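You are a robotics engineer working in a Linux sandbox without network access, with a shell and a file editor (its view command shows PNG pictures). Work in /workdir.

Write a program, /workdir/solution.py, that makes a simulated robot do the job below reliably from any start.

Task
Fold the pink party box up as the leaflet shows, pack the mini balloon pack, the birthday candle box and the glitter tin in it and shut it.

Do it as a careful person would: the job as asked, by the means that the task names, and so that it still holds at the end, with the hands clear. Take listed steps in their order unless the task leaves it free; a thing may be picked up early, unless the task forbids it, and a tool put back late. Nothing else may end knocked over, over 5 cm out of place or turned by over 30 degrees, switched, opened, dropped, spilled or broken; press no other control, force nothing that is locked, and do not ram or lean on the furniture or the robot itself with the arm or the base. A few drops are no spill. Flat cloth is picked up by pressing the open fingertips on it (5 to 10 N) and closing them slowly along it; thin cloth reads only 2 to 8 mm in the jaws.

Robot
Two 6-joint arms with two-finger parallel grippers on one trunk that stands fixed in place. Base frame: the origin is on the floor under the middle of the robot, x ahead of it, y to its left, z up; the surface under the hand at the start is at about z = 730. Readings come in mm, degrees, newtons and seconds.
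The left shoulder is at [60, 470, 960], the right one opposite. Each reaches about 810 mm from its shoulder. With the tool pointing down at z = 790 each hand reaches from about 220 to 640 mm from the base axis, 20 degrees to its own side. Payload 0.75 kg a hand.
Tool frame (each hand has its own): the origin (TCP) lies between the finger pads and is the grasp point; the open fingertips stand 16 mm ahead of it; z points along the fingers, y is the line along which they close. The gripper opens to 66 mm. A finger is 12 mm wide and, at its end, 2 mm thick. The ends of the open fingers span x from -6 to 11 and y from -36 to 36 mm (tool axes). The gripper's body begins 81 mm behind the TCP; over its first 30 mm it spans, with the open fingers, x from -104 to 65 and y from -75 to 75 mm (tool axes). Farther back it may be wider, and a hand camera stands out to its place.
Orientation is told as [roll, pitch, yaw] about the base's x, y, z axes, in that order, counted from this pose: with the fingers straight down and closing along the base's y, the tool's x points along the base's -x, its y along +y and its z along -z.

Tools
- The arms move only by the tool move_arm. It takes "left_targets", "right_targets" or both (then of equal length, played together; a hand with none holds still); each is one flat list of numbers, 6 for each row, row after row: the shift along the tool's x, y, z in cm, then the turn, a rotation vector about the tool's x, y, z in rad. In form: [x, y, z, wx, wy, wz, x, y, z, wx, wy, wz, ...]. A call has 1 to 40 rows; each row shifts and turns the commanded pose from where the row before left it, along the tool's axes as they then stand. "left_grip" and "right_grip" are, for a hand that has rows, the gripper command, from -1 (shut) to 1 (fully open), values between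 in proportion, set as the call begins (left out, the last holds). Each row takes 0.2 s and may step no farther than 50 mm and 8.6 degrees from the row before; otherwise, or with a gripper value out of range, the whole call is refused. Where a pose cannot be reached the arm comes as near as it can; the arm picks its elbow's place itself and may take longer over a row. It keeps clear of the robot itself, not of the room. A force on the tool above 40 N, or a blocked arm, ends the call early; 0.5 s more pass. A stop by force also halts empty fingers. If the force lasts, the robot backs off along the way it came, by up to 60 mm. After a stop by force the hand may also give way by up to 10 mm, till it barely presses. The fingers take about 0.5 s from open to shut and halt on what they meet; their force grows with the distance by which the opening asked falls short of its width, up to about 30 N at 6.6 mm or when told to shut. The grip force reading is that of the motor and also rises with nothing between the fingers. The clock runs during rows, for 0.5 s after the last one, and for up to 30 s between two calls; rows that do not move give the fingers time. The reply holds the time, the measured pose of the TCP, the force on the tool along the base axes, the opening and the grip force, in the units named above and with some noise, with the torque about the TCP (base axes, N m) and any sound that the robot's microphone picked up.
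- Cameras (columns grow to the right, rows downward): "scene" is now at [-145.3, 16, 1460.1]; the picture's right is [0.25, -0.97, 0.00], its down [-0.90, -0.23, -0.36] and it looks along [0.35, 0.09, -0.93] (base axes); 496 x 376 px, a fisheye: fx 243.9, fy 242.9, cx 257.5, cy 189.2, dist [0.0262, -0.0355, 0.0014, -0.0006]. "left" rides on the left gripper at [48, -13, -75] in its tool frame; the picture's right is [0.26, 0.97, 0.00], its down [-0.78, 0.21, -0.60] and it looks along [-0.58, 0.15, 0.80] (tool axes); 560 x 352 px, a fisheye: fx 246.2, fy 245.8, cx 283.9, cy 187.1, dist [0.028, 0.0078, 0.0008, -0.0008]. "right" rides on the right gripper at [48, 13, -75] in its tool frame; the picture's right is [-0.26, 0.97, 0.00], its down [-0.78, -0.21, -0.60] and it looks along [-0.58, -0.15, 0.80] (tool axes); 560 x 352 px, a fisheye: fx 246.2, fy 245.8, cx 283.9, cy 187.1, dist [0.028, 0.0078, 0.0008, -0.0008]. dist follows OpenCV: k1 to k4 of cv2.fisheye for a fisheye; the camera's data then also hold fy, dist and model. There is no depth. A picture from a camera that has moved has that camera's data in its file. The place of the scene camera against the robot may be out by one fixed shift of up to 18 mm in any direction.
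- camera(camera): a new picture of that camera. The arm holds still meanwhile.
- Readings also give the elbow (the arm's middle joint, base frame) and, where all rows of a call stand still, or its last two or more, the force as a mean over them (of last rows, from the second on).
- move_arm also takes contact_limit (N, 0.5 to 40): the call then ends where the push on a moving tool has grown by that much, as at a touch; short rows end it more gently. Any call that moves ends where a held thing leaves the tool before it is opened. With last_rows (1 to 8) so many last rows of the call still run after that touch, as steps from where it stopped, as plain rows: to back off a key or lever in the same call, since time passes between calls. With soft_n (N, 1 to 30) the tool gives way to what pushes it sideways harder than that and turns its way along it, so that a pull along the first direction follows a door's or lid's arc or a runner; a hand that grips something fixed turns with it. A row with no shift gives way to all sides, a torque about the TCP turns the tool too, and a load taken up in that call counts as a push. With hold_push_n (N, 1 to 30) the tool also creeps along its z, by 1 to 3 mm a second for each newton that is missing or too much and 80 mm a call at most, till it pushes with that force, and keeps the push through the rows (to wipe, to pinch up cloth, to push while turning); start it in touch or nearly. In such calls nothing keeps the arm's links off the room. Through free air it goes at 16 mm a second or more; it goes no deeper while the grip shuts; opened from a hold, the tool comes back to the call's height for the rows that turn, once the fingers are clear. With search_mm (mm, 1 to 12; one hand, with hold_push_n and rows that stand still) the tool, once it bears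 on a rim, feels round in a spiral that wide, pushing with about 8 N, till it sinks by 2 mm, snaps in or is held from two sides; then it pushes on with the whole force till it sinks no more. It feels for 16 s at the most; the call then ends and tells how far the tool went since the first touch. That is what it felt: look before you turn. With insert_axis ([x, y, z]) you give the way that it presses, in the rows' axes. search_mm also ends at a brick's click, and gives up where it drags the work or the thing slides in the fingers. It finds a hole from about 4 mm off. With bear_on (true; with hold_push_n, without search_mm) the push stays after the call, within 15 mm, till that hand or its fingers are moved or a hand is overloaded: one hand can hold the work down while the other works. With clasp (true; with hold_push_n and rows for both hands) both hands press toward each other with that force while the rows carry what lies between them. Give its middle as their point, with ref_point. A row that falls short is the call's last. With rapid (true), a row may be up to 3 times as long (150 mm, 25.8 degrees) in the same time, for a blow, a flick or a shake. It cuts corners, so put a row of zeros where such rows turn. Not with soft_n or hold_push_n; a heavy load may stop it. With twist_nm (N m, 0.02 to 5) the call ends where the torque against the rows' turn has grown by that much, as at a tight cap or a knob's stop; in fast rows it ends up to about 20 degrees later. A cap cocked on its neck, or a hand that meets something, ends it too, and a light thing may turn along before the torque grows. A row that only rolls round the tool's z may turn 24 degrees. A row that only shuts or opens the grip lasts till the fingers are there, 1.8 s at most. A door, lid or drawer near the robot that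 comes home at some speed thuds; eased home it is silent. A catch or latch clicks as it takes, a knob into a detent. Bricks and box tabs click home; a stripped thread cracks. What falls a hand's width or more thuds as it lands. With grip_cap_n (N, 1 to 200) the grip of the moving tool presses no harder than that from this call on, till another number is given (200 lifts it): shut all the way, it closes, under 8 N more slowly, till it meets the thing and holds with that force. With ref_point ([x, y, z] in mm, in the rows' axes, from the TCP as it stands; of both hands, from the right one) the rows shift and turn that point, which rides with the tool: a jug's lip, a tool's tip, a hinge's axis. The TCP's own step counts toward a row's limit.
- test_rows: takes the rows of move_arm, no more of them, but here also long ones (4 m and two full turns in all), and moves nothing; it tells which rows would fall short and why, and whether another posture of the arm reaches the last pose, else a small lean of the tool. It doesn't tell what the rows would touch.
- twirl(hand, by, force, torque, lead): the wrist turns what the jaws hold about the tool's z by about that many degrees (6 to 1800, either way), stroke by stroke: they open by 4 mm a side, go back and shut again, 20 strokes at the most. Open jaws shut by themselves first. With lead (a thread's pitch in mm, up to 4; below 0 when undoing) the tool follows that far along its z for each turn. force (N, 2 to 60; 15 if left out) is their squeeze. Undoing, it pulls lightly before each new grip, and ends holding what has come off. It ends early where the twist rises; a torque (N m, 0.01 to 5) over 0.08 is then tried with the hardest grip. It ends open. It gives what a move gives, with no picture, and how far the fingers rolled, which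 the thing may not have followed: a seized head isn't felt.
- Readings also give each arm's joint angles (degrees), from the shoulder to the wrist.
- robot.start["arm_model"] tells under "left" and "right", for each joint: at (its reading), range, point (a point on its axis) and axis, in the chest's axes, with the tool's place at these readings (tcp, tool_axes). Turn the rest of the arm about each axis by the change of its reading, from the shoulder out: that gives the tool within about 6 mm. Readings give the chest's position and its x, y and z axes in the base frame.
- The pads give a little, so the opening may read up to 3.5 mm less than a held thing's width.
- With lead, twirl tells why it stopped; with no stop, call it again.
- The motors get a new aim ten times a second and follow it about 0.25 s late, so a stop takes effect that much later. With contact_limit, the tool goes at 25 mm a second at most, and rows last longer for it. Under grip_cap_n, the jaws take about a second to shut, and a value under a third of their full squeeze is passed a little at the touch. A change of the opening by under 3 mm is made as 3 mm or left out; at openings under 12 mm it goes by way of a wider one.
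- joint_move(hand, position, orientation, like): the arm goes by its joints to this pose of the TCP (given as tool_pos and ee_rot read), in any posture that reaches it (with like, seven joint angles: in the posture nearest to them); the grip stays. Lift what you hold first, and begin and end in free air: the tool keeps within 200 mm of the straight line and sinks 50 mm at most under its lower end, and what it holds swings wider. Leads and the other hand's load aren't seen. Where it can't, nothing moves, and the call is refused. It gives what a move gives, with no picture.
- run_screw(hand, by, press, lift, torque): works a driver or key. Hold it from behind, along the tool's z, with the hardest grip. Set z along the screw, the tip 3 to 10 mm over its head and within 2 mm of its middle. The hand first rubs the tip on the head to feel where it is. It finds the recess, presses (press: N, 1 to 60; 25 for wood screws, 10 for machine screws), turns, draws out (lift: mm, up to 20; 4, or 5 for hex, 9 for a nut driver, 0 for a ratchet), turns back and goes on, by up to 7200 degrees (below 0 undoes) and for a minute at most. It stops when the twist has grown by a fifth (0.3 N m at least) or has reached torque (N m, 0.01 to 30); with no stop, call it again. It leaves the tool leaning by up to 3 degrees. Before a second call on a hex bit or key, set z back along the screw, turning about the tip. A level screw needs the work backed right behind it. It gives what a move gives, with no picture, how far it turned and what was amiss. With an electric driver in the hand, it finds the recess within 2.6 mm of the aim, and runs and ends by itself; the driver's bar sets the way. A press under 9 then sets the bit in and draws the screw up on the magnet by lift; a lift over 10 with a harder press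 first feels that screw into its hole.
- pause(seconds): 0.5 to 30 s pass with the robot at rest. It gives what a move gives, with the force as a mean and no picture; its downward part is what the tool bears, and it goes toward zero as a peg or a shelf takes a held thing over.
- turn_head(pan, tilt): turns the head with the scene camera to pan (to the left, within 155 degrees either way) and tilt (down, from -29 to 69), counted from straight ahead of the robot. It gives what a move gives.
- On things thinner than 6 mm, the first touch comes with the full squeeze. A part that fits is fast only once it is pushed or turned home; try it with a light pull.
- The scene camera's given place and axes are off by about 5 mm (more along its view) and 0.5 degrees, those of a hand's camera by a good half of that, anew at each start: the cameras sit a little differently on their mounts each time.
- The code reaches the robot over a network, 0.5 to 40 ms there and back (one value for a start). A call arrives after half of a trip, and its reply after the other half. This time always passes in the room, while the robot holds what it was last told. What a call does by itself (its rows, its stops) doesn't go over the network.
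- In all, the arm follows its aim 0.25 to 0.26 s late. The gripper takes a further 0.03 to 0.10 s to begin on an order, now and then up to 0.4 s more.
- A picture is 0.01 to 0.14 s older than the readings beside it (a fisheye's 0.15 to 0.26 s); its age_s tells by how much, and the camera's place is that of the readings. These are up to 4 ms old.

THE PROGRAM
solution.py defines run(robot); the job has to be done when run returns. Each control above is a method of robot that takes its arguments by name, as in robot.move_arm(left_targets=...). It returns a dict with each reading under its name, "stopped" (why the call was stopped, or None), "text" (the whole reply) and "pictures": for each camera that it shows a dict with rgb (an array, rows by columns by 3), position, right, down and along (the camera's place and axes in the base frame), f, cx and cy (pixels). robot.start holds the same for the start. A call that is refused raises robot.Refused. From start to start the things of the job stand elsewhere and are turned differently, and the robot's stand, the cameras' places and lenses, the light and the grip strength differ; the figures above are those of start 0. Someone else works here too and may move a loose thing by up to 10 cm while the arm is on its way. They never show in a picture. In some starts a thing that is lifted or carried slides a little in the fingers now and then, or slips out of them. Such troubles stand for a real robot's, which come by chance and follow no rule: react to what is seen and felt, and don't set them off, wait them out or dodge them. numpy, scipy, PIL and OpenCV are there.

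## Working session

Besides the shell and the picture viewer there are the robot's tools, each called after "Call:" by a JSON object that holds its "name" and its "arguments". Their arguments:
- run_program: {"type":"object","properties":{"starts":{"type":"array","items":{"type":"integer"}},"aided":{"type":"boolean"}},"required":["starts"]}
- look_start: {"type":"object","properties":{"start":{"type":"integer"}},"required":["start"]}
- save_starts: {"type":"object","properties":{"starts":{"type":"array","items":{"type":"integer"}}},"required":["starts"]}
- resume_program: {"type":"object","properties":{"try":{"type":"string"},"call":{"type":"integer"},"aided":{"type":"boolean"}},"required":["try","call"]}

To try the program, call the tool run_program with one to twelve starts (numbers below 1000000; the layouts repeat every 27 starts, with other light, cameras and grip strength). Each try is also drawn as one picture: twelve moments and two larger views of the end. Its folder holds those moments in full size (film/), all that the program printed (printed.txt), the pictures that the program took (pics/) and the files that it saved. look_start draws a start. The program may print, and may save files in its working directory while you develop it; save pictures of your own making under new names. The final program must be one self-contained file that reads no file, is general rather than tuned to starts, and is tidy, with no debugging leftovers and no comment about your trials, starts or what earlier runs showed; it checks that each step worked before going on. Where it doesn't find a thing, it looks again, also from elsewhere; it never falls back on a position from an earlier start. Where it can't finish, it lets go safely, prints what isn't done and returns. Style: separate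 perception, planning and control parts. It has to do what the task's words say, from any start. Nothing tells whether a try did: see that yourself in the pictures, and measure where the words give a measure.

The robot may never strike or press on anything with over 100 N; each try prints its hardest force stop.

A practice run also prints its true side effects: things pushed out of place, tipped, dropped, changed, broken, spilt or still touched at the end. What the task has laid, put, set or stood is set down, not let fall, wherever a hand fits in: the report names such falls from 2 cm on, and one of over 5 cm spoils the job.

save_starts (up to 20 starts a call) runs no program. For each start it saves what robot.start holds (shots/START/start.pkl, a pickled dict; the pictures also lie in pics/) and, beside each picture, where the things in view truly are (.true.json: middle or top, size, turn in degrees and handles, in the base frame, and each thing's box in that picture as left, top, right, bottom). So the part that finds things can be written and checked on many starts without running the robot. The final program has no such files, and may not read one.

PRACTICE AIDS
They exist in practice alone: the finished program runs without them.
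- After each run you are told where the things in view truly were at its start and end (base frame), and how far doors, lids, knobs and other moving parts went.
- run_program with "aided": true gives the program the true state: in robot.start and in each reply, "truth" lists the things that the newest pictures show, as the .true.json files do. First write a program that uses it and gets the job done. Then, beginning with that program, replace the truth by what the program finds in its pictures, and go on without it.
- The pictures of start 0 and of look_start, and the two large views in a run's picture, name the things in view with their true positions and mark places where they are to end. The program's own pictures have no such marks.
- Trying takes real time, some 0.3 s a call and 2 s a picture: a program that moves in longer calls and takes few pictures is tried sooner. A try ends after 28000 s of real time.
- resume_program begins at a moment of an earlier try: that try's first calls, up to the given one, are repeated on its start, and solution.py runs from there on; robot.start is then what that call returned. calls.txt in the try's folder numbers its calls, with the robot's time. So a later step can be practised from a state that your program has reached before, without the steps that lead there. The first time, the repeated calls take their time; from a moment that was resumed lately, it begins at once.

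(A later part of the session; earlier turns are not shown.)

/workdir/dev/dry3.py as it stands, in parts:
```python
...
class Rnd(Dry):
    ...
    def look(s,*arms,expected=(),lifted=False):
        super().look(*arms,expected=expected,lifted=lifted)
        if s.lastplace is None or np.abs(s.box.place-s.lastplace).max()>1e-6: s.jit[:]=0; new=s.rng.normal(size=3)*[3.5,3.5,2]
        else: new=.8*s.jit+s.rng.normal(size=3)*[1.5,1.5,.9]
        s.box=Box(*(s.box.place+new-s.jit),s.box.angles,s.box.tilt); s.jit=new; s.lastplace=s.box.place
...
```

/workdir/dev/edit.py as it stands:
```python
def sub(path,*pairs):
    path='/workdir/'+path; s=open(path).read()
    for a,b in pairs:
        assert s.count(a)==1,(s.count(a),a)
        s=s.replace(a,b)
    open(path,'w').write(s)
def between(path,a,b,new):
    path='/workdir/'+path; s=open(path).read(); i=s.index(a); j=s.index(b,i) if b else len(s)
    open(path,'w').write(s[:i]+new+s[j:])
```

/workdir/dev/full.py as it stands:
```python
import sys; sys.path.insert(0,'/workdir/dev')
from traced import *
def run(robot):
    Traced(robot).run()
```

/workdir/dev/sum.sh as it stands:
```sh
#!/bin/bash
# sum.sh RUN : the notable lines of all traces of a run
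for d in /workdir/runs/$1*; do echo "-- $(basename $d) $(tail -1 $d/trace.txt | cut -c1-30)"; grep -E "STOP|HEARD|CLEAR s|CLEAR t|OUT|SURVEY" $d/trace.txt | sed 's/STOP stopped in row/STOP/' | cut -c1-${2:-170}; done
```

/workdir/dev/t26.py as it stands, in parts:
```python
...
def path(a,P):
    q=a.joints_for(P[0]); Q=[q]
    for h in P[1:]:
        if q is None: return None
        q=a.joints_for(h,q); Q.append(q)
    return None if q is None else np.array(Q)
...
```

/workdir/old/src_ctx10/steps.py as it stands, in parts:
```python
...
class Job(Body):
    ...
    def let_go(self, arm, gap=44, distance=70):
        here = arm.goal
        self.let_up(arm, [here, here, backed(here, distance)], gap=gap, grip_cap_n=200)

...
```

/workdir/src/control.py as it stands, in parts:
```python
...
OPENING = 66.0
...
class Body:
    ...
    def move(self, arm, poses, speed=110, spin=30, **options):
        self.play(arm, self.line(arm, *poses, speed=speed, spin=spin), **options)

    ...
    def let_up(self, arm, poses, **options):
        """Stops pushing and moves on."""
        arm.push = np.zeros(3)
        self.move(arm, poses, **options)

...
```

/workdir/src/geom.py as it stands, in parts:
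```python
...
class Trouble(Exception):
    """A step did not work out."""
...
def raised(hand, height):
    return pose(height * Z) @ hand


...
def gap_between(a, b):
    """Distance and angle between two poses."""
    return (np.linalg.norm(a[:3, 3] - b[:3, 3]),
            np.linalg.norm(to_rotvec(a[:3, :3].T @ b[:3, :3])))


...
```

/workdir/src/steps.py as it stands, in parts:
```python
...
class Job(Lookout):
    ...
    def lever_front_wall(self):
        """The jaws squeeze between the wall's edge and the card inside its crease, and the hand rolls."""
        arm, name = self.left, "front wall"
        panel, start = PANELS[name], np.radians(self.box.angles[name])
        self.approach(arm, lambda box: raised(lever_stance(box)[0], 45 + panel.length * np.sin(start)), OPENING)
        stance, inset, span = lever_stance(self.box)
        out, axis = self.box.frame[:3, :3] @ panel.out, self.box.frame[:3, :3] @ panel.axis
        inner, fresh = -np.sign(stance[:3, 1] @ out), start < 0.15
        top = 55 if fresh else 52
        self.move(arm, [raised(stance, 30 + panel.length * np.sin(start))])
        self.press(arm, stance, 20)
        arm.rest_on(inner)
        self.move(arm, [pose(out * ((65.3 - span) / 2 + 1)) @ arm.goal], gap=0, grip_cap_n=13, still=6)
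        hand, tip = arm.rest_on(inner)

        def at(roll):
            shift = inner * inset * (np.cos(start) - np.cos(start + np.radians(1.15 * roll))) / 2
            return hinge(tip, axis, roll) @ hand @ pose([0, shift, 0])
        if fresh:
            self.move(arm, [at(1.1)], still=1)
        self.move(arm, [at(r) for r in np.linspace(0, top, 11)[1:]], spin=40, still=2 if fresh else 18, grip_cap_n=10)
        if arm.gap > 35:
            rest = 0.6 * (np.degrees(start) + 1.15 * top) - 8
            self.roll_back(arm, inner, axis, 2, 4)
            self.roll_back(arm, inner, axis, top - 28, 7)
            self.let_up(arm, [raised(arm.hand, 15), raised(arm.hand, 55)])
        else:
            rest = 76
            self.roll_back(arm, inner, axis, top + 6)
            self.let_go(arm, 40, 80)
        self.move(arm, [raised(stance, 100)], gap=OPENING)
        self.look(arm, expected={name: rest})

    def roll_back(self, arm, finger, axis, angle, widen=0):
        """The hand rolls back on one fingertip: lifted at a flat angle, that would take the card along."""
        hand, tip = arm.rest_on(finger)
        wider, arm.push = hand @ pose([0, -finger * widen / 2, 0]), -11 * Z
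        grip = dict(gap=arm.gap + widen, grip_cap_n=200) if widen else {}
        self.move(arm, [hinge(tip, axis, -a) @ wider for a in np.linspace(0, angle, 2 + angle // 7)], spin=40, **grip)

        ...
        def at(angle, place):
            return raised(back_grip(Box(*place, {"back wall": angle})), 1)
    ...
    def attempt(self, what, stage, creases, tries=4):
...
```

```bash
cd /workdir; for s in 130 135 141; do echo "--- $s"; grep -B9 -A4 "STOP" runs/095_start$s/trace.txt | cut -c1-200; done; dev/sum.sh 095 | grep -v "HEARD click" | cut -c1-200
```

```text
--- 130
57 92s CAL [0.0 0.3 -0.6 1.5 -0.8 2.6 -1.3 0.6 0.7 0.3 1.9 2.5 -0.2 -0.1 -0.1] [0.4 0.3 -0.2 -1.9 -0.2 -3.4 -0.2 -0.1 0.4 -0.5 0.2 0.5 -0.1 0.1 -0.0] [1.8 -6.4 -1.8 0.0 0.3 0.2] box[268.3 275.3 -36.5]
57 92s == raise_long_walls
57 92s == drag_blank
58 95s swing<approach:39<drag_blank l [37 3 76] e[-2 3 1] g66.0 F[2 1 4] 
61 96s LOOK approach:40<drag_blank moved[-0.1 0.4 0.0][0.0 -0.0 0.0] err[3.8 0.5 0.5][0.0 -0.0 -0.3] 
62 98s press<drag_blank:81<raise_long_walls l [35 5 14] e[-1 3 2] g66.0 F[-6 2 3] 
63 98s press<drag_blank:81<raise_long_walls l [40 -1 4] e[1 -1 -0] g66.0 F[-9 2 7] 
64 99s press<drag_blank:81<raise_long_walls l [40 -1 4] e[1 -1 -0] g66.0 F[-7 2 20] 
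65 100s press<drag_blank:81<raise_long_walls l [40 -1 4] e[1 -1 -0] g66.0 F[-4 1 23] 
66 101s drag_blank:84<raise_long_walls l [40 -1 3] e[-111 -13 0] g65.8 F[-2 -0 4]  STOP stopped in row 3 (left hand): the force on the tool passed its limit at 40 N (th
66 101s CLEAR stopped in row 3 (left hand): the force on the tool passed its limit at 40 N (the readings are from after the stop)
67 102s back_out:628<clear_hands r [309 -305 272] e[0 0 0] g66.0 F[-0 1 0] 
68 103s back_out:629<clear_hands r [309 -306 272] e[0 0 0] g66.0 F[-0 1 0] 
69 104s back_out:628<clear_hands l [40 -1 5] e[1 0 -1] g66.0 F[7 -0 -6] 
--- 135
112 148s LOOK approach:40<lever_front_wall moved[0.0 -0.0 0.0][-0.0 -0.0 -0.0] err[3.9 -0.8 0.2][-0.1 -0.1 -0.2] 
113 149s lever_front_wall:100<raise_long_walls l [-67 31 60] e[0 2 1] g65.9 F[1 -3 3] 
114 150s press<lever_front_wall:101<raise_long_walls l [-72 30 9] e[-1 1 -1] g65.9 F[-6 4 4] 
115 152s press<lever_front_wall:101<raise_long_walls l [-66 30 2] e[1 0 1] g65.9 F[-8 5 8] 
116 152s press<lever_front_wall:101<raise_long_walls l [-66 30 2] e[1 1 1] g65.9 F[-7 5 19] 
117 153s press<lever_front_wall:101<raise_long_walls l [-66 30 2] e[1 1 -0] g65.9 F[-7 5 25] 
118 155s lever_front_wall:103<raise_long_walls l [-63 30 2] e[3 -0 0] g56.8 F[4 -1 22]  box[335 214 -7 0]
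119 161s lever_front_wall:111<raise_long_walls l [-38 30 7] e[6 1 -13] g9.5 F[-1 1 9] fw=136 box[329 217 -7 0]
120 164s roll_back:129<lever_front_wall l [-47 29 3] e[-7 -1 -0] g2.7 F[-7 -1 28] fw=82
121 165s let_go<lever_front_wall:120<raise_long_walls l [-49 29 4] e[13 -1 -77] g27.3 F[2 1 -0] fw=75 box[337 215 -7 0] STOP stopped in row 1 (left hand): the force on the tool passed its limit at 40 
121 165s CLEAR stopped in row 1 (left hand): the force on the tool passed its limit at 40 N (the readings are from after the stop)
122 166s back_out:628<clear_hands r [48 -359 277] e[0 0 0] g65.9 F[1 1 0] 
123 167s back_out:629<clear_hands r [47 -360 277] e[0 0 0] g65.9 F[1 1 0] 
124 168s back_out:628<clear_hands l [-52 29 4] e[-5 2 -3] g8.5 F[5 -4 -5]  box[332 217 -7 0]
--- 141
90 128s swing<approach:39<lever_front_wall l [-73 27 58] e[1 -0 1] g65.9 F[2 -1 3] 
93 129s LOOK approach:40<lever_front_wall moved[0.5 0.2 0.0][-0.0 -0.0 -0.1] err[4.7 -2.3 -0.2][0.0 0.2 -0.1] 
94 130s lever_front_wall:100<raise_long_walls l [-73 28 43] e[-0 0 0] g65.9 F[2 -1 4] 
95 131s press<lever_front_wall:101<raise_long_walls l [-77 29 10] e[0 -1 0] g65.9 F[-3 6 3] 
96 132s press<lever_front_wall:101<raise_long_walls l [-72 27 2] e[1 -1 0] g65.9 F[-3 5 3] 
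97 133s press<lever_front_wall:101<raise_long_walls l [-72 26 2] e[1 -1 0] g65.9 F[-2 4 13] 
98 134s press<lever_front_wall:101<raise_long_walls l [-72 27 2] e[1 -1 -0] g65.8 F[-2 3 19] 
99 136s lever_front_wall:103<raise_long_walls l [-70 27 2] e[2 0 0] g58.7 F[4 -1 22]  box[356 220 17 0]
100 142s lever_front_wall:111<raise_long_walls l [-64 26 23] e[-4 -1 -1] g49.9 F[-10 8 28] fw=64
101 143s roll_back:129<lever_front_wall l [-64 26 24] e[1 -0 0] g53.0 F[5 -5 1] fw=33 STOP stopped in row 2 (left hand): the force on the tool passed its limit at 40 N (th
101 143s CLEAR stopped in row 2 (left hand): the force on the tool passed its limit at 40 N (the readings are from after the stop)
102 144s back_out:628<clear_hands l [-65 26 24] e[-1 0 -1] g54.1 F[-4 2 -3]  box[359 221 17 1]
103 146s back_out:629<clear_hands l [-70 26 28] e[-1 1 -2] g65.9 F[-1 1 -6]  box[396 234 17 24]
104 147s back_out:628<clear_hands r [-178 -349 246] e[-0 0 -0] g65.9 F[2 1 1] 
-- 095_start130 543 866s park<clear_hands:621 
66 101s drag_blank:84<raise_long_walls l [40 -1 3] e[-111 -13 0] g65.8 F[-2 -0 4]  STOP 3 (left hand): the force on the tool passed its limit at 40 N (th
66 101s CLEAR stopped in row 3 (left hand): the force on the tool passed its limit at 40 N (the readings are from after the stop)
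89 142s SURVEY [269 274 -36] true[266 276 -36] bw=0(0) fw=0(0) lwt=1(-0) row=2(0)
-- 095_start131 503 828s park<clear_hands:621 
-- 095_start132 513 822s park<clear_hands:621 
-- 095_start133 522 833s park<clear_hands:621 
-- 095_start134 487 816s park<clear_hands:621 
-- 095_start135 552 900s park<clear_hands:621 
121 165s let_go<lever_front_wall:120<raise_long_walls l [-49 29 4] e[13 -1 -77] g27.3 F[2 1 -0] fw=75 box[337 215 -7 0] STOP 1 (left hand): the force on the tool passed i
121 165s CLEAR stopped in row 1 (left hand): the force on the tool passed its limit at 40 N (the readings are from after the stop)
144 209s SURVEY [334 215 -7] true[331 217 -7] bw=-0(-0) fw=75(74) lwt=0(0) row=0(0)
-- 095_start136 505 836s park<clear_hands:621 
-- 095_start137 514 818s park<clear_hands:621 
-- 095_start138 498 815s park<clear_hands:621 
-- 095_start139 504 841s park<clear_hands:621 
-- 095_start140 505 840s park<clear_hands:621 
-- 095_start141 560 895s park<clear_hands:621 
101 143s roll_back:129<lever_front_wall l [-64 26 24] e[1 -0 0] g53.0 F[5 -5 1] fw=33 STOP 2 (left hand): the force on the tool passed its limit at 40 N (th
101 143s CLEAR stopped in row 2 (left hand): the force on the tool passed its limit at 40 N (the readings are from after the stop)
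124 186s SURVEY [406 252 19] true[401 254 19] bw=2(0) fw=33(33) lwt=2(-0) row=2(0)
```

```bash
cd /workdir; sed -n '/^66 101s CLEAR/,/^100 /p' runs/095_start130/trace.txt | cut -c1-150 | grep -v "survey\|swing l\|swing r"; echo; sed -n '/^121 165s CLEAR/,/^128 /p' runs/095_start135/trace.txt | cut -c1-150; echo; sed -n '/^101 143s CLEAR/,/^109 /p' runs/095_start141/trace.txt | cut -c1-150; echo; grep -h "drag_blank:84\|drag_blank:85" runs/09[45]_*/trace.txt | cut -c1-140
```

```text
66 101s CLEAR stopped in row 3 (left hand): the force on the tool passed its limit at 40 N (the readings are from after the stop)
67 102s back_out:628<clear_hands r [309 -305 272] e[0 0 0] g66.0 F[-0 1 0] 
68 103s back_out:629<clear_hands r [309 -306 272] e[0 0 0] g66.0 F[-0 1 0] 
69 104s back_out:628<clear_hands l [40 -1 5] e[1 0 -1] g66.0 F[7 -0 -6] 
70 105s back_out:629<clear_hands l [38 -1 51] e[-2 -0 -2] g66.0 F[-1 -1 -6] 
71 106s park<clear_hands:621 
72 107s park<clear_hands:621 r [302 -307 268] e[0 0 -1] g66.0 F[0 13 2] 
73 107s park<clear_hands:621 
74 110s park<clear_hands:621 l [-22 136 280] e[-0 -2 0] g66.0 F[-1 -1 -5] 
89 142s SURVEY [269 274 -36] true[266 276 -36] bw=0(0) fw=0(0) lwt=1(-0) row=2(0)
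89 142s == raise_long_walls
89 142s == drag_blank
90 145s swing<approach:39<drag_blank l [38 1 74] e[-1 1 -0] g66.0 F[1 1 3] 
93 146s LOOK approach:40<drag_blank moved[-0.8 1.0 0.0][0.0 0.0 -0.1] err[2.9 1.0 -0.4][0.0 -0.0 -0.5] 
94 148s press<drag_blank:81<raise_long_walls l [35 -1 12] e[0 -1 1] g66.0 F[-7 -1 4] 
95 149s press<drag_blank:81<raise_long_walls l [38 0 4] e[0 -0 1] g66.0 F[-5 -0 3] 
96 150s press<drag_blank:81<raise_long_walls l [39 0 3] e[1 -0 -0] g65.8 F[-7 -1 14] 
97 150s press<drag_blank:81<raise_long_walls l [39 0 3] e[1 -0 -0] g65.8 F[-5 -1 17] 
98 153s drag_blank:84<raise_long_walls l [48 1 3] e[2 -1 -1] g65.8 F[-14 -1 17]  box[358 224 -38 0]
99 154s drag_blank:87<raise_long_walls l [48 1 3] e[0 0 -0] g65.8 F[3 1 20] 
100 155s drag_blank:88<raise_long_walls l [47 1 70] e[-2 0 -2] g66.0 F[1 1 -5] 

121 165s CLEAR stopped in row 1 (left hand): the force on the tool passed its limit at 40 N (the readings are from after the stop)
122 166s back_out:628<clear_hands r [48 -359 277] e[0 0 0] g65.9 F[1 1 0] 
123 167s back_out:629<clear_hands r [47 -360 277] e[0 0 0] g65.9 F[1 1 0] 
124 168s back_out:628<clear_hands l [-52 29 4] e[-5 2 -3] g8.5 F[5 -4 -5]  box[332 217 -7 0]
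125 170s back_out:629<clear_hands l [-61 28 50] e[-6 1 -3] g24.5 F[6 -5 -6] 
126 171s park<clear_hands:621 
127 172s park<clear_hands:621 r [45 -365 269] e[-0 -1 -1] g65.9 F[-2 -4 -0] 
128 172s park<clear_hands:621 

101 143s CLEAR stopped in row 2 (left hand): the force on the tool passed its limit at 40 N (the readings are from after the stop)
102 144s back_out:628<clear_hands l [-65 26 24] e[-1 0 -1] g54.1 F[-4 2 -3]  box[359 221 17 1]
103 146s back_out:629<clear_hands l [-70 26 28] e[-1 1 -2] g65.9 F[-1 1 -6]  box[396 234 17 24]
104 147s back_out:628<clear_hands r [-178 -349 246] e[-0 0 -0] g65.9 F[2 1 1] 
105 148s back_out:629<clear_hands r [-181 -349 244] e[-0 0 -0] g65.9 F[2 1 1] 
106 149s park<clear_hands:621 
107 152s park<clear_hands:621 l [-18 162 278] e[0 -0 -1] g65.9 F[7 -4 3]  box[401 254 19 0]
108 153s park<clear_hands:621 
109 154s park<clear_hands:621 r [-201 -357 270] e[1 -1 -1] g65.9 F[11 6 2] 

66 101s drag_blank:84<raise_long_walls l [39 6 3] e[-2 -7 -0] g65.8 F[-11 -2 14]  box[360 210 -12 0]
66 101s drag_blank:84<raise_long_walls l [-41 -10 3] e[9 7 0] g66.1 F[0 13 20]  box[381 236 7 0]
80 112s drag_blank:84<raise_long_walls l [31 1 3] e[9 9 0] g66.1 F[9 3 16]  box[373 226 8 0]
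66 102s drag_blank:84<raise_long_walls l [-38 -4 3] e[11 7 0] g66.0 F[9 1 17]  box[412 233 15 0]
66 101s drag_blank:84<raise_long_walls l [36 2 3] e[-5 -4 -0] g66.0 F[-11 6 15]  box[363 213 15 -0]
66 101s drag_blank:84<raise_long_walls l [42 -0 3] e[-5 -7 0] g65.6 F[-13 3 19]  box[356 213 1 0]
66 104s drag_blank:84<raise_long_walls l [51 2 4] e[-4 -7 -1] g65.8 F[-13 3 19]  box[349 212 1 -0]
80 114s drag_blank:84<raise_long_walls l [38 2 3] e[-6 -8 -0] g65.9 F[-13 1 18]  box[358 212 0 -0]
66 101s drag_blank:84<raise_long_walls l [36 1 4] e[7 3 0] g65.5 F[10 -8 14]  box[386 223 24 0]
66 102s drag_blank:84<raise_long_walls l [43 -6 3] e[1 -0 -0] g65.9 F[-12 11 22]  box[359 223 7 -0]
66 103s drag_blank:84<raise_long_walls l [24 -4 3] e[6 6 -0] g65.4 F[-4 11 13]  box[380 227 1 0]
66 103s drag_blank:84<raise_long_walls l [43 -6 4] e[-3 -3 -0] g66.1 F[-13 8 18]  box[357 219 12 -0]
66 101s drag_blank:84<raise_long_walls l [40 -1 3] e[-111 -13 0] g65.8 F[-2 -0 4]  STOP stopped in row 3 (left hand): the force on the tool 
98 153s drag_blank:84<raise_long_walls l [48 1 3] e[2 -1 -1] g65.8 F[-14 -1 17]  box[358 224 -38 0]
66 102s drag_blank:84<raise_long_walls l [35 0 3] e[7 6 0] g65.8 F[12 1 16]  box[367 224 -6 -0]
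66 102s drag_blank:84<raise_long_walls l [36 21 2] e[-4 -11 -0] g65.9 F[2 -9 16]  box[350 195 -21 0]
80 112s drag_blank:84<raise_long_walls l [33 4 2] e[-3 -12 -0] g65.2 F[2 -8 16]  box[359 210 -22 0]
66 101s drag_blank:84<raise_long_walls l [-33 1 3] e[11 3 -0] g66.0 F[10 -5 13]  box[415 227 32 -0]
66 102s drag_blank:84<raise_long_walls l [43 2 3] e[-4 -8 0] g65.7 F[-13 1 18]  box[355 212 -7 0]
153 218s drag_blank:84<raise_long_walls l [40 -2 3] e[-4 -7 -0] g65.2 F[-14 2 18]  box[358 216 -7 -0]
66 103s drag_blank:84<raise_long_walls l [42 -3 3] e[-2 -6 0] g65.9 F[-15 3 20]  box[358 217 -7 -0]
66 100s drag_blank:84<raise_long_walls l [45 -3 4] e[7 9 0] g65.9 F[-9 14 24]  box[362 228 -3 -0]
66 102s drag_blank:84<raise_long_walls l [31 -3 3] e[-2 -1 -0] g66.0 F[-11 10 17]  box[369 221 9 -0]
66 102s drag_blank:84<raise_long_walls l [41 -12 4] e[6 11 0] g66.0 F[-10 9 19]  box[371 238 -17 0]
66 103s drag_blank:84<raise_long_walls l [-36 -4 3] e[9 8 -1] g65.9 F[7 4 15]  box[426 232 6 0]
66 102s drag_blank:84<raise_long_walls l [36 -1 3] e[6 5 -0] g65.8 F[11 -5 15]  box[377 226 16 0]
133 196s drag_blank:84<raise_long_walls l [-29 -4 3] e[10 8 -0] g65.9 F[7 6 18]  box[381 230 19 0]
```

```bash
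cd /workdir; for d in runs/09[45]_*; do echo -n "${d#runs/} "; grep -h "lever_front_wall:1\(03\|11\|17\|18\|19\|20\)\|roll_back" $d/trace.txt | python3 -c "
import sys,re
o=[]
for l in sys.stdin:
    w=l.split()[2]; F=re.search(r'F\[(\S+) (\S+) (\S+)\]',l); g=re.search(r' g(\S+)',l); fw=re.search(r'fw=(\S+)',l)
    if not F: continue
    t='|P' if ':103' in w else 'R' if ':111' in w else 'b' if 'roll_back' in w else 'u'
    if t=='u': continue
    o.append('%s%s/%.0f%s%s'%(t,F[3],float(g[1]),'@'+fw[1] if fw else '',' STOP' if 'STOP' in l else ''))
print(' '.join(o))"; done
```

```text
094_start120 |P19/56 R31/48@67 b14/50@30 b15/55 |P16/39@47 R12/2@135 b13/2@81
094_start121 |P18/56 R29/47@64 b12/49@30 b14/55 |P18/44@39 R11/2@135 b8/3@80
094_start122 |P22/60 R27/50@68 b15/52@31 b15/58 |P17/45@45 R12/2@136 b13/2@80
094_start123 |P19/50 R31/45@58 b15/47@25 b14/52 |P17/36@42 R30/28@102 b14/2@79
094_start124 |P22/57 R29/50@66 b14/51@30 b14/57 |P18/49@40 R9/8@135 b18/3@82
094_start125 |P20/58 R29/50@68 b15/51@31 b16/57 |P18/48@39 R11/2@135 b12/2@80
094_start126 |P20/58 R30/50@67 b14/52@31 b16/57 |P18/55 R10/9@136 b19/3@82
094_start127 |P19/58 R30/48@66 b13/49@31 b14/55 |P17/41@45 R13/2@134 b13/2@80
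094_start128 |P19/56 R29/49@65 b14/51@29 b15/57 |P17/42@45 R13/4@137 b14/3@82
094_start129 |P22/60 R27/51@69 b15/52@32 b15/58 |P17/45@46 R16/2@137 b13/2@81
095_start130 |P15/57 R31/47@64 b14/49@29 b15/55 |P13/42@44 R12/4@136 b19/3@84
095_start131 |P21/57 R30/49@66 b15/51@31 b15/57 |P18/42@46 R15/2@136 b13/2@80
095_start132 |P16/58 R29/50@68 b16/52@31 b17/57 |P16/44@45 R12/6@137 b23/3@83
095_start133 |P22/31 R19/0 b15/0 |P22/59 R29/50@68 b16/52@31 b16/58 |P23/55@34 R11/9@136 b18/3@82
095_start134 |P16/57 R28/46@64 b12/48@30 b14/53 |P16/38@50 R12/3@135 b16/3@81
095_start135 |P25/31 R20/0 b9/0 |P20/58 R29/50@67 b15/52@31 b14/58 |P22/57 R9/10@136 b28/3@82
095_start136 |P21/60 R28/51@70 b15/53@32 b16/58 |P18/48@42 R12/8@138 b22/3@82
095_start137 |P15/58 R31/49@66 b14/50@30 b13/56 |P13/38@46 R11/2@134 b12/2@81
095_start138 |P18/56 R29/49@65 b14/51@30 b14/57 |P23/42@45 R11/2@135 b15/3@80
095_start139 |P22/60 R28/51@69 b13/53@32 b16/58 |P12/45@42 R13/2@136 b16/3@82
095_start140 |P18/59 R27/50@68 b15/52@31 b15/58 |P20/54 R11/8@135 b19/3@82
095_start141 |P21/58 R9/9@11 b13/0 |P22/59 R28/50@64 b1/53@33 STOP |P22/43@48 R15/3@135 b15/3@81
```

```bash
cd /workdir; python3 - <<'EOF'
import sys; sys.path.insert(0,'dev')
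from edit import sub,between
sub('src/steps.py',('''        self.move(arm, [at(r) for r in np.linspace(0, top, 11)[1:]], spin=40, still=2 if fresh else 18, grip_cap_n=10)
        if arm.gap > 35:
            rest = 0.6 * (np.degrees(start) + 1.15 * top) - 8
            self.roll_back(arm, inner, axis, 2, 4)
            self.roll_back(arm, inner, axis, top - 28, 7)
            self.let_up(arm, [raised(arm.hand, 15), raised(arm.hand, 55)])
        else:
            rest = 76
            self.roll_back(arm, inner, axis, top + 6)
            self.let_go(arm, 40, 80)
        self.move(arm, [raised(stance, 100)], gap=OPENING)
        self.look(arm, expected={name: rest})
''','''        try:
            self.move(arm, [at(r) for r in np.linspace(0, top, 11)[1:]], spin=40, still=still, grip_cap_n=10)
            pinched = self.leave_lever(arm, inner, axis, top)
        except Trouble:
            roll = int(gap_between(stance, arm.hand)[1])
            if roll > 30:
                self.roll_back(arm, inner, axis, roll - 25, 4)
            raise
        self.move(arm, [raised(stance, 100)], gap=OPENING)
        self.look(arm, expected={name: 76 if pinched else 0.6 * (np.degrees(start) + 1.15 * top) - 8})

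    def leave_lever(self, arm, finger, axis, roll):
        """Eases off, rolls back and lets go. Tells whether the jaws had shut on the wall and folded it right over."""
        self.roll_back(arm, finger, axis, 0)
        if arm.gap > 35:
            self.roll_back(arm, finger, axis, 2, 4)
            self.roll_back(arm, finger, axis, roll - 28, 7)
            self.let_up(arm, [raised(arm.hand, 15), raised(arm.hand, 55)])
            return False
        self.roll_back(arm, finger, axis, roll + 6)
        self.let_up(arm, [raised(arm.hand, 1)])
        self.let_go(arm, 40, 80)
        return True
'''),('''        top = 55 if fresh else 52
''','''        top, still = (55, 2) if fresh else (52, 18)
'''))
EOF
sed -n 88,145p src/steps.py; cd dev; python3 dry3.py 0 2
```

```text
            self.let_up(arm, [raised(arm.goal, 12), raised(arm.goal, 70)])
            self.look(arm)

    def lever_front_wall(self):
        """The jaws squeeze between the wall's edge and the card inside its crease, and the hand rolls."""
        arm, name = self.left, "front wall"
        panel, start = PANELS[name], np.radians(self.box.angles[name])
        self.approach(arm, lambda box: raised(lever_stance(box)[0], 45 + panel.length * np.sin(start)), OPENING)
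        stance, inset, span = lever_stance(self.box)
        out, axis = self.box.frame[:3, :3] @ panel.out, self.box.frame[:3, :3] @ panel.axis
        inner, fresh = -np.sign(stance[:3, 1] @ out), start < 0.15
        top, still = (55, 2) if fresh else (52, 18)
        self.move(arm, [raised(stance, 30 + panel.length * np.sin(start))])
        self.press(arm, stance, 20)
        arm.rest_on(inner)
        self.move(arm, [pose(out * ((65.3 - span) / 2 + 1)) @ arm.goal], gap=0, grip_cap_n=13, still=6)
        hand, tip = arm.rest_on(inner)

        def at(roll):
            shift = inner * inset * (np.cos(start) - np.cos(start + np.radians(1.15 * roll))) / 2
            return hinge(tip, axis, roll) @ hand @ pose([0, shift, 0])
        if fresh:
            self.move(arm, [at(1.1)], still=1)
        try:
            self.move(arm, [at(r) for r in np.linspace(0, top, 11)[1:]], spin=40, still=still, grip_cap_n=10)
            pinched = self.leave_lever(arm, inner, axis, top)
        except Trouble:
            roll = int(gap_between(stance, arm.hand)[1])
            if roll > 30:
                self.roll_back(arm, inner, axis, roll - 25, 4)
            raise
        self.move(arm, [raised(stance, 100)], gap=OPENING)
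        self.look(arm, expected={name: 76 if pinched else 0.6 * (np.degrees(start) + 1.15 * top) - 8})

    def leave_lever(self, arm, finger, axis, roll):
        """Eases off, rolls back and lets go. Tells whether the jaws had shut on the wall and folded it right over."""
        self.roll_back(arm, finger, axis, 0)
        if arm.gap > 35:
            self.roll_back(arm, finger, axis, 2, 4)
            self.roll_back(arm, finger, axis, roll - 28, 7)
            self.let_up(arm, [raised(arm.hand, 15), raised(arm.hand, 55)])
            return False
        self.roll_back(arm, finger, axis, roll + 6)
        self.let_up(arm, [raised(arm.hand, 1)])
        self.let_go(arm, 40, 80)
        return True

    def roll_back(self, arm, finger, axis, angle, widen=0):
        """The hand rolls back on one fingertip: lifted at a flat angle, that would take the card along."""
        hand, tip = arm.rest_on(finger)
        wider, arm.push = hand @ pose([0, -finger * widen / 2, 0]), -11 * Z
        grip = dict(gap=arm.gap + widen, grip_cap_n=200) if widen else {}
        self.move(arm, [hinge(tip, axis, -a) @ wider for a in np.linspace(0, angle, 2 + angle // 7)], spin=40, **grip)

    def raise_front_wall(self):
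        """Pinches the wall, turns the blank straight and folds the wall far over. Keeps hold of it."""
        arm = self.left
        overhang = max(0, PANELS["front wall"].length * np.cos(np.radians(self.box.angles["front wall"])) - 24)
0 5s  
1 5s  
```

```bash
cd /workdir; grep "== lever" runs/095_start141/trace.txt runs/095_start135/trace.txt; cat > solution.py <<'EOF'
import sys; sys.path.insert(0,'/workdir/dev')
from traced import *
class T(Traced):
    first=True
    def leave_lever(s,arm,finger,axis,roll):
        if s.first:
            s.first=False
            s.roll_back(arm,finger,axis,2,7)
            raise Trouble('injected')
        return super().leave_lever(arm,finger,axis,roll)
def run(robot):
    j=T(robot,resume=('095_start141',89))
    def st():
        for _ in range(5):
            if j.box.angles['front wall']<50: j.lever_front_wall()
    j.attempt('lever',st,['front wall'])
EOF
```

```text
runs/095_start141/trace.txt:71 105s == lever_front_wall
runs/095_start141/trace.txt:89 127s == lever_front_wall
runs/095_start141/trace.txt:138 199s == lever_front_wall
runs/095_start135/trace.txt:71 105s == lever_front_wall
runs/095_start135/trace.txt:89 127s == lever_front_wall
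runs/095_start135/trace.txt:108 146s == lever_front_wall
```

Call:
{"name": "resume_program", "arguments": {"try": "095_start141", "call": 89, "aided": true}}

```text
start 141: the program ran to its end; ended at 213 s after 53 calls; force stops 0; side effects: none; picture: runs/096_start141/film.png
truly, at the start (base frame, mm): pink party box middle [409.0, 228.0, 731.0], turned -74.0 degrees; mini balloon pack middle [515.0, -153.0, 747.0], turned -86.0 degrees; pink party box inside top [413.0, 229.0, 733.0], turned -74.0 degrees; birthday candle box middle [345.0, -153.0, 747.0], turned -93.0 degrees; glitter tin middle [430.0, -153.0, 747.0], turned -90.0 degrees; goods board middle [430.0, -153.0, 734.0], turned -90.0 degrees; pink party box front wall middle [333.0, 206.0, 731.0], turned to 0.0 degrees (shut 90.0, open 0.0); pink party box right front ear middle [362.0, 108.0, 731.0], turned to -0.0 degrees (shut 90.0, open 0.0); pink party box right outer wall middle [439.0, 121.0, 731.0], turned to -0.0 degrees (shut 90.0, open 0.0); pink party box right wall top middle [447.0, 91.0, 731.0], turned to -0.0 degrees (shut 90.0, open 0.0); pink party box right inner wall middle [456.0, 62.0, 731.0], turned to -0.0 degrees (shut 90.0, open 0.0); pink party box left front ear middle [306.0, 305.0, 731.0], turned to -0.0 degrees (shut 90.0, open 0.0); pink party box right back ear middle [511.0, 150.0, 731.0], turned to 0.0 degrees (shut 90.0, open 0.0); pink party box left outer wall middle [379.0, 334.0, 731.0], turned to -0.0 degrees (shut 90.0, open 0.0); pink party box back wall middle [485.0, 249.0, 731.0], turned to -0.0 degrees (shut 90.0, open 0.0); pink party box left wall top middle [370.0, 364.0, 731.0], turned to -0.0 degrees (shut 90.0,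 open 0.0)
truly, at the end (base frame, mm): pink party box middle [353.0, 221.0, 732.0], turned -73.0 degrees; mini balloon pack middle [515.0, -153.0, 747.0], turned -86.0 degrees; pink party box inside top [357.0, 222.0, 733.0], turned -73.0 degrees; birthday candle box middle [345.0, -153.0, 747.0], turned -93.0 degrees; glitter tin middle [430.0, -153.0, 747.0], turned -90.0 degrees; pink party box front wall middle [299.0, 203.0, 758.0], turned to 78.0 degrees (shut 90.0, open 0.0); pink party box left front ear middle [268.0, 301.0, 757.0], turned to -1.3 degrees (shut 90.0, open 0.0); pink party box left outer wall middle [320.0, 326.0, 732.0], turned to 0.2 degrees (shut 90.0, open 0.0); pink party box right front ear middle [329.0, 106.0, 757.0], turned to -1.3 degrees (shut 90.0, open 0.0); pink party box left wall top middle [311.0, 356.0, 732.0], turned to -0.0 degrees (shut 90.0, open 0.0); pink party box back wall middle [429.0, 244.0, 732.0], turned to -0.0 degrees (shut 90.0, open 0.0); pink party box right outer wall middle [386.0, 115.0, 732.0], turned to 0.1 degrees (shut 90.0, open 0.0); pink party box left inner wall middle [302.0, 385.0, 732.0], turned to -0.0 degrees (shut 90.0, open 0.0); pink party box left back ear middle [396.0, 341.0, 732.0], turned to 0.3 degrees (shut 90.0, open 0.0); pink party box right wall top middle [396.0, 85.0, 732.0], turned to -0.1 degrees (shut 90.0, open 0.0); pink party box right back ear middle [458.0, 146.0, 732.0], turned to 0.4 degrees (shut 90.0, open 0.0)
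truly, parts that move: pink party box front wall turns from 90 (shut) to 0 (open) degrees: 0 at the start, 0 to 135.7 on the way, 78 at the end; pink party box right front ear turns from 90 (shut) to 0 (open) degrees: -0 at the start, -2.4 to 0.1 on the way, -1.3 at the end; pink party box right outer wall turns from 90 (shut) to 0 (open) degrees: -0 at the start, -0 to 0.6 on the way, 0.1 at the end; pink party box right wall top turns from 90 (shut) to 0 (open) degrees: -0 at the start, -0.1 to -0 on the way, -0.1 at the end; pink party box right inner wall turns from 90 (shut) to 0 (open) degrees: -0 at the start, -0 to -0 on the way, -0 at the end; pink party box left front ear turns from 90 (shut) to 0 (open) degrees: -0 at the start, -2.4 to -0 on the way, -1.3 at the end; pink party box right back ear turns from 90 (shut) to 0 (open) degrees: 0 at the start, 0 to 0.4 on the way, 0.4 at the end; pink party box left outer wall turns from 90 (shut) to 0 (open) degrees: -0 at the start, -0 to 1 on the way, 0.2 at the end
Trouble in lever: injected
```

```bash
cd /workdir; grep -v "survey\|swing [lr]\|park\|press<" runs/096_start141/trace.txt | cut -c1-150; cp dev/full.py solution.py
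```

```text
89 127s == lever_front_wall
90 128s swing<approach:39<lever_front_wall l [-74 27 58] e[-1 -0 0] g65.9 F[0 -2 3] fw=11 box[359 221 17 0]
93 129s LOOK approach:40<lever_front_wall moved[0.5 0.3 0.0][-0.0 -0.0 -0.1] err[4.7 -2.2 -0.2][0.0 0.2 -0.1] 
94 130s lever_front_wall:100 l [-75 28 43] e[-2 0 1] g65.9 F[-0 -1 4] 
99 136s lever_front_wall:103 l [-72 28 2] e[4 0 0] g56.3 F[5 -1 22] 
100 142s lever_front_wall:112 l [-64 26 23] e[-3 -1 0] g50.1 F[-10 9 30] fw=63
101 143s roll_back:140<lever_front_wall l [-65 27 24] e[1 0 -2] g54.6 F[6 -4 13] fw=33
102 146s roll_back:140<lever_front_wall l [-74 26 15] e[0 -1 -0] g57.4 F[3 -3 15] 
102 146s CLEAR injected
103 146s back_out:639<clear_hands r [-125 -350 277] e[-0 -0 0] g65.9 F[-0 0 -5] 
104 148s back_out:640<clear_hands r [-125 -350 278] e[-0 -0 1] g65.9 F[0 0 -5] 
105 148s back_out:639<clear_hands l [-75 28 16] e[-3 2 -1] g59.0 F[-0 -0 -5] 
106 151s back_out:640<clear_hands l [-58 25 51] e[-0 0 -0] g65.9 F[-1 1 -6] 
123 186s SURVEY [362 220 17] true[357 221 17] fw=33(33)
123 186s == lever_front_wall
124 190s swing<approach:39<lever_front_wall l [-65 27 78] e[0 -0 1] g65.9 F[0 -2 2] 
127 191s LOOK approach:40<lever_front_wall moved[0.2 0.8 0.0][-0.0 -0.0 -0.1] err[4.6 -2.2 -0.2][0.0 0.1 -0.1] 
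128 192s lever_front_wall:100 l [-66 28 63] e[-1 -0 1] g65.9 F[1 -1 4] 
133 197s lever_front_wall:103 l [-56 29 2] e[8 -0 0] g41.4 F[6 -3 19] fw=51 box[351 219 17 -0]
134 204s lever_front_wall:112 l [-44 28 6] e[2 -0 -8] g2.6 F[-7 5 16] fw=135
135 205s roll_back:140<leave_lever l [-44 28 6] e[0 -0 -0] g2.6 F[-8 8 18] 
136 208s roll_back:140<leave_lever l [-47 28 3] e[-4 -0 -2] g2.6 F[-1 -1 12] fw=81
137 208s leave_lever:131<lever_front_wall l [-48 28 3] e[-1 -0 -1] g2.6 F[-1 3 0] 
138 211s let_go<leave_lever:132<lever_front_wall l [-63 26 81] e[-1 -1 -1] g40.5 F[0 1 -5] fw=78
139 212s lever_front_wall:119 l [-61 27 100] e[0 -1 -1] g65.9 F[-1 -0 -6] 
141 213s lever_front_wall:120 
142 213s LOOK lever_front_wall:120 moved[-4.5 0.5 0.0][0.0 -0.0 0.7] err[3.8 -2.4 -0.3][0.0 0.2 0.0] fw=78(78)
```

Call:
{"name": "run_program", "arguments": {"starts": [142,143,144,145,146,147,148,149,150,151,152,153], "aided": true}}

```text
start 142: the program ran to its end; ended at 821 s after 500 calls; force stops 0; side effects: none; picture: runs/097_start142/film.png
truly, at the start (base frame, mm): pink party box middle [351.0, 246.0, 731.0], turned -106.0 degrees; mini balloon pack middle [405.0, -82.0, 747.0], turned -24.0 degrees; pink party box inside top [355.0, 245.0, 733.0], turned -106.0 degrees; birthday candle box middle [326.0, -233.0, 747.0], turned -31.0 degrees; glitter tin middle [366.0, -158.0, 747.0], turned -28.0 degrees; goods board middle [366.0, -158.0, 734.0], turned -28.0 degrees; pink party box back wall middle [427.0, 224.0, 731.0], turned to -0.0 degrees (shut 90.0, open 0.0); pink party box front wall middle [275.0, 268.0, 731.0], turned to 0.0 degrees (shut 90.0, open 0.0); pink party box left outer wall middle [382.0, 353.0, 731.0], turned to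 -0.0 degrees (shut 90.0, open 0.0); pink party box left back ear middle [454.0, 323.0, 731.0], turned to 0.0 degrees (shut 90.0, open 0.0); pink party box left front ear middle [305.0, 366.0, 731.0], turned to -0.0 degrees (shut 90.0, open 0.0); pink party box left wall top middle [390.0, 382.0, 731.0], turned to -0.0 degrees (shut 90.0, open 0.0); pink party box right outer wall middle [320.0, 140.0, 731.0], turned to -0.0 degrees (shut 90.0, open 0.0); pink party box right back ear middle [397.0, 126.0, 731.0], turned to 0.0 degrees (shut 90.0, open 0.0); pink party box lid middle [501.0, 202.0, 731.0], turned to -0.0 degrees (shut 90.0, open 0.0); pink party box right inner wall middle [303.0, 81.0, 731.0], turned to -0.0 degrees (shut 90.0, open 0.0)
truly, at the end (base frame, mm): pink party box inside top [325.0, 105.0, 733.0], turned -89.0 degrees; goods board middle [366.0, -158.0, 734.0], turned -28.0 degrees; pink party box right wall top middle [321.0, 25.0, 787.0], turned to 82.6 degrees (shut 90.0, open 0.0); pink party box right outer wall middle [321.0, 21.0, 759.0], turned to 89.5 degrees (shut 90.0, open 0.0); pink party box right inner wall middle [321.0, 29.0, 761.0], turned to 96.6 degrees (shut 90.0, open 0.0); pink party box right lid wing middle [322.0, 35.0, 764.0], turned to 96.5 degrees (shut 90.0, open 0.0); pink party box left wall top middle [320.0, 185.0, 787.0], turned to 84.2 degrees (shut 90.0, open 0.0); pink party box left outer wall middle [320.0, 188.0, 759.0], turned to 89.5 degrees (shut 90.0, open 0.0); pink party box left inner wall middle [320.0, 181.0, 761.0], turned to 95.0 degrees (shut 90.0, open 0.0); pink party box left front ear middle [290.0, 185.0, 758.0], turned to 89.4 degrees (shut 90.0, open 0.0); pink party box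 lid middle [321.0, 105.0, 784.0], turned to 91.3 degrees (shut 90.0, open 0.0); pink party box back wall middle [372.0, 105.0, 759.0], turned to 91.3 degrees (shut 90.0, open 0.0); pink party box tuck flap middle [272.0, 104.0, 758.0], turned to 88.2 degrees (shut 90.0, open 0.0); pink party box front wall middle [269.0, 104.0, 759.0], turned to 89.2 degrees (shut 90.0, open 0.0); box leaflet middle [659.0, 543.0, 863.0], turned -97.0 degrees; link lead middle [640.0, -147.0, 733.0]
truly, parts that move: pink party box back wall turns from 90 (shut) to 0 (open) degrees: -0 at the start, -0.1 to 134.4 on the way, 91.3 at the end; pink party box front wall turns from 90 (shut) to 0 (open) degrees: 0 at the start, 0 to 137.2 on the way, 89.2 at the end; pink party box left outer wall turns from 90 (shut) to 0 (open) degrees: -0 at the start, -0.2 to 90.5 on the way, 89.5 at the end; pink party box left back ear turns from 90 (shut) to 0 (open) degrees: 0 at the start, -1.3 to 141 on the way, 89.4 at the end; pink party box left front ear turns from 90 (shut) to 0 (open) degrees: -0 at the start, -3.3 to 139.3 on the way, 89.4 at the end; pink party box left wall top turns from 90 (shut) to 0 (open) degrees: -0 at the start, -0 to 99.3 on the way, 84.2 at the end; pink party box right outer wall turns from 90 (shut) to 0 (open) degrees: -0 at the start, -5.6 to 90.5 on the way, 89.5 at the end; pink party box right back ear turns from 90 (shut) to 0 (open) degrees: 0 at the start, -0.1 to 141.3 on the way, 89.4 at the end
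The box is folded, packed and shut.

start 143: the program ran to its end; ended at 833 s after 510 calls; force stops 0; side effects: none; picture: runs/097_start143/film.png
truly, at the start (base frame, mm): pink party box middle [341.0, 203.0, 731.0], turned -115.0 degrees; mini balloon pack middle [507.0, -204.0, 747.0], turned -102.0 degrees; pink party box inside top [344.0, 201.0, 733.0], turned -115.0 degrees; birthday candle box middle [344.0, -156.0, 747.0], turned -109.0 degrees; glitter tin middle [425.0, -180.0, 747.0], turned -106.0 degrees; goods board middle [425.0, -180.0, 734.0], turned -106.0 degrees; pink party box right outer wall middle [294.0, 102.0, 731.0], turned to -0.0 degrees (shut 90.0, open 0.0); pink party box right wall top middle [281.0, 74.0, 731.0], turned to -0.0 degrees (shut 90.0, open 0.0); pink party box front wall middle [269.0, 236.0, 731.0], turned to 0.0 degrees (shut 90.0, open 0.0); pink party box right front ear middle [227.0, 143.0, 731.0], turned to -0.0 degrees (shut 90.0, open 0.0); pink party box back wall middle [412.0, 169.0, 731.0], turned to -0.0 degrees (shut 90.0, open 0.0); pink party box right back ear middle [368.0, 77.0, 731.0], turned to 0.0 degrees (shut 90.0, open 0.0); pink party box right inner wall middle [268.0, 47.0, 731.0], turned to -0.0 degrees (shut 90.0, open 0.0); pink party box left outer wall middle [387.0, 303.0, 731.0], turned to -0.0 degrees (shut 90.0, open 0.0); pink party box right lid wing middle [444.0, 53.0, 731.0], turned to 0.0 degrees (shut 90.0, open 0.0); pink party box lid middle [482.0, 137.0, 731.0], turned to -0.0 degrees (shut 90.0, open 0.0)
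truly, at the end (base frame, mm): pink party box inside top [332.0, 104.0, 733.0], turned -90.0 degrees; pink party box right wall top middle [328.0, 24.0, 787.0], turned to 83.3 degrees (shut 90.0, open 0.0); goods board middle [425.0, -180.0, 734.0], turned -106.0 degrees; pink party box right outer wall middle [328.0, 20.0, 759.0], turned to 89.5 degrees (shut 90.0, open 0.0); pink party box right inner wall middle [328.0, 27.0, 761.0], turned to 95.9 degrees (shut 90.0, open 0.0); pink party box right lid wing middle [329.0, 34.0, 764.0], turned to 95.0 degrees (shut 90.0, open 0.0); pink party box left wall top middle [328.0, 184.0, 787.0], turned to 84.8 degrees (shut 90.0, open 0.0); pink party box lid middle [329.0, 104.0, 784.0], turned to 91.3 degrees (shut 90.0, open 0.0); pink party box left outer wall middle [328.0, 187.0, 759.0], turned to 89.5 degrees (shut 90.0, open 0.0); pink party box left inner wall middle [328.0, 180.0, 760.0], turned to 94.4 degrees (shut 90.0, open 0.0); pink party box left front ear middle [299.0, 184.0, 758.0], turned to 89.4 degrees (shut 90.0, open 0.0); pink party box back wall middle [379.0, 104.0, 759.0], turned to 91.3 degrees (shut 90.0, open 0.0); pink party box tuck flap middle [279.0, 104.0, 758.0], turned to 88.2 degrees (shut 90.0, open 0.0); pink party box front wall middle [276.0, 104.0, 759.0], turned to 89.1 degrees (shut 90.0, open 0.0); link plug middle [668.0, -14.0, 738.0], turned 166.0 degrees; link lead middle [690.0, -147.0, 733.0]
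truly, parts that move: pink party box right outer wall turns from 90 (shut) to 0 (open) degrees: -0 at the start, -6 to 90.5 on the way, 89.5 at the end; pink party box right wall top turns from 90 (shut) to 0 (open) degrees: -0 at the start, -2.1 to 99.5 on the way, 83.3 at the end; pink party box front wall turns from 90 (shut) to 0 (open) degrees: 0 at the start, 0 to 138.1 on the way, 89.1 at the end; pink party box right front ear turns from 90 (shut) to 0 (open) degrees: -0 at the start, -4.7 to 137.1 on the way, 89.4 at the end; pink party box back wall turns from 90 (shut) to 0 (open) degrees: -0 at the start, -0.1 to 135.9 on the way, 91.3 at the end; pink party box right back ear turns from 90 (shut) to 0 (open) degrees: 0 at the start, -1.4 to 141.9 on the way, 89.4 at the end; pink party box right inner wall turns from 90 (shut) to 0 (open) degrees: -0 at the start, -4.2 to 107.1 on the way, 95.9 at the end; pink party box left outer wall turns from 90 (shut) to 0 (open) degrees: -0 at the start, -0.2 to 90.5 on the way, 89.5 at the end
The box is folded, packed and shut.

start 144: the program ran to its end; ended at 809 s after 500 calls; force stops 0; side effects: none; picture: runs/097_start144/film.png
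truly, at the start (base frame, mm): pink party box middle [358.0, 220.0, 731.0], turned -92.0 degrees; mini balloon pack middle [347.0, -141.0, 747.0], turned 90.0 degrees; pink party box inside top [362.0, 220.0, 733.0], turned -92.0 degrees; birthday candle box middle [517.0, -151.0, 747.0], turned 83.0 degrees; glitter tin middle [432.0, -146.0, 747.0], turned 86.0 degrees; goods board middle [432.0, -146.0, 734.0], turned 86.0 degrees; pink party box left back ear middle [439.0, 320.0, 731.0], turned to 0.0 degrees (shut 90.0, open 0.0); pink party box back wall middle [437.0, 218.0, 731.0], turned to -0.0 degrees (shut 90.0, open 0.0); pink party box left outer wall middle [362.0, 331.0, 731.0], turned to -0.0 degrees (shut 90.0, open 0.0); pink party box left wall top middle [362.0, 362.0, 731.0], turned to -0.0 degrees (shut 90.0, open 0.0); pink party box left lid wing middle [518.0, 307.0, 731.0], turned to 0.0 degrees (shut 90.0, open 0.0); pink party box lid middle [515.0, 215.0, 731.0], turned to -0.0 degrees (shut 90.0, open 0.0); pink party box left inner wall middle [363.0, 392.0, 731.0], turned to -0.0 degrees (shut 90.0, open 0.0); pink party box left front ear middle [284.0, 325.0, 731.0], turned to -0.0 degrees (shut 90.0, open 0.0); pink party box front wall middle [280.0, 222.0, 731.0], turned to 0.0 degrees (shut 90.0, open 0.0); pink party box right back ear middle [433.0, 116.0, 731.0], turned to 0.0 degrees (shut 90.0, open 0.0)
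truly, at the end (base frame, mm): pink party box inside top [331.0, 103.0, 733.0], turned -89.0 degrees; pink party box right wall top middle [329.0, 23.0, 787.0], turned to 82.1 degrees (shut 90.0, open 0.0); goods board middle [432.0, -146.0, 734.0], turned 86.0 degrees; pink party box right outer wall middle [329.0, 20.0, 759.0], turned to 89.5 degrees (shut 90.0, open 0.0); pink party box right inner wall middle [329.0, 27.0, 761.0], turned to 97.1 degrees (shut 90.0, open 0.0); pink party box right lid wing middle [330.0, 33.0, 764.0], turned to 95.9 degrees (shut 90.0, open 0.0); pink party box left wall top middle [326.0, 184.0, 787.0], turned to 84.2 degrees (shut 90.0, open 0.0); pink party box left outer wall middle [326.0, 187.0, 759.0], turned to 89.5 degrees (shut 90.0, open 0.0); pink party box lid middle [328.0, 103.0, 784.0], turned to 91.3 degrees (shut 90.0, open 0.0); pink party box left inner wall middle [326.0, 180.0, 761.0], turned to 95.0 degrees (shut 90.0, open 0.0); pink party box left front ear middle [296.0, 183.0, 758.0], turned to 89.4 degrees (shut 90.0, open 0.0); pink party box back wall middle [378.0, 105.0, 759.0], turned to 91.3 degrees (shut 90.0, open 0.0); pink party box front wall middle [276.0, 102.0, 759.0], turned to 89.1 degrees (shut 90.0, open 0.0); pink party box tuck flap middle [279.0, 102.0, 758.0], turned to 88.2 degrees (shut 90.0, open 0.0)
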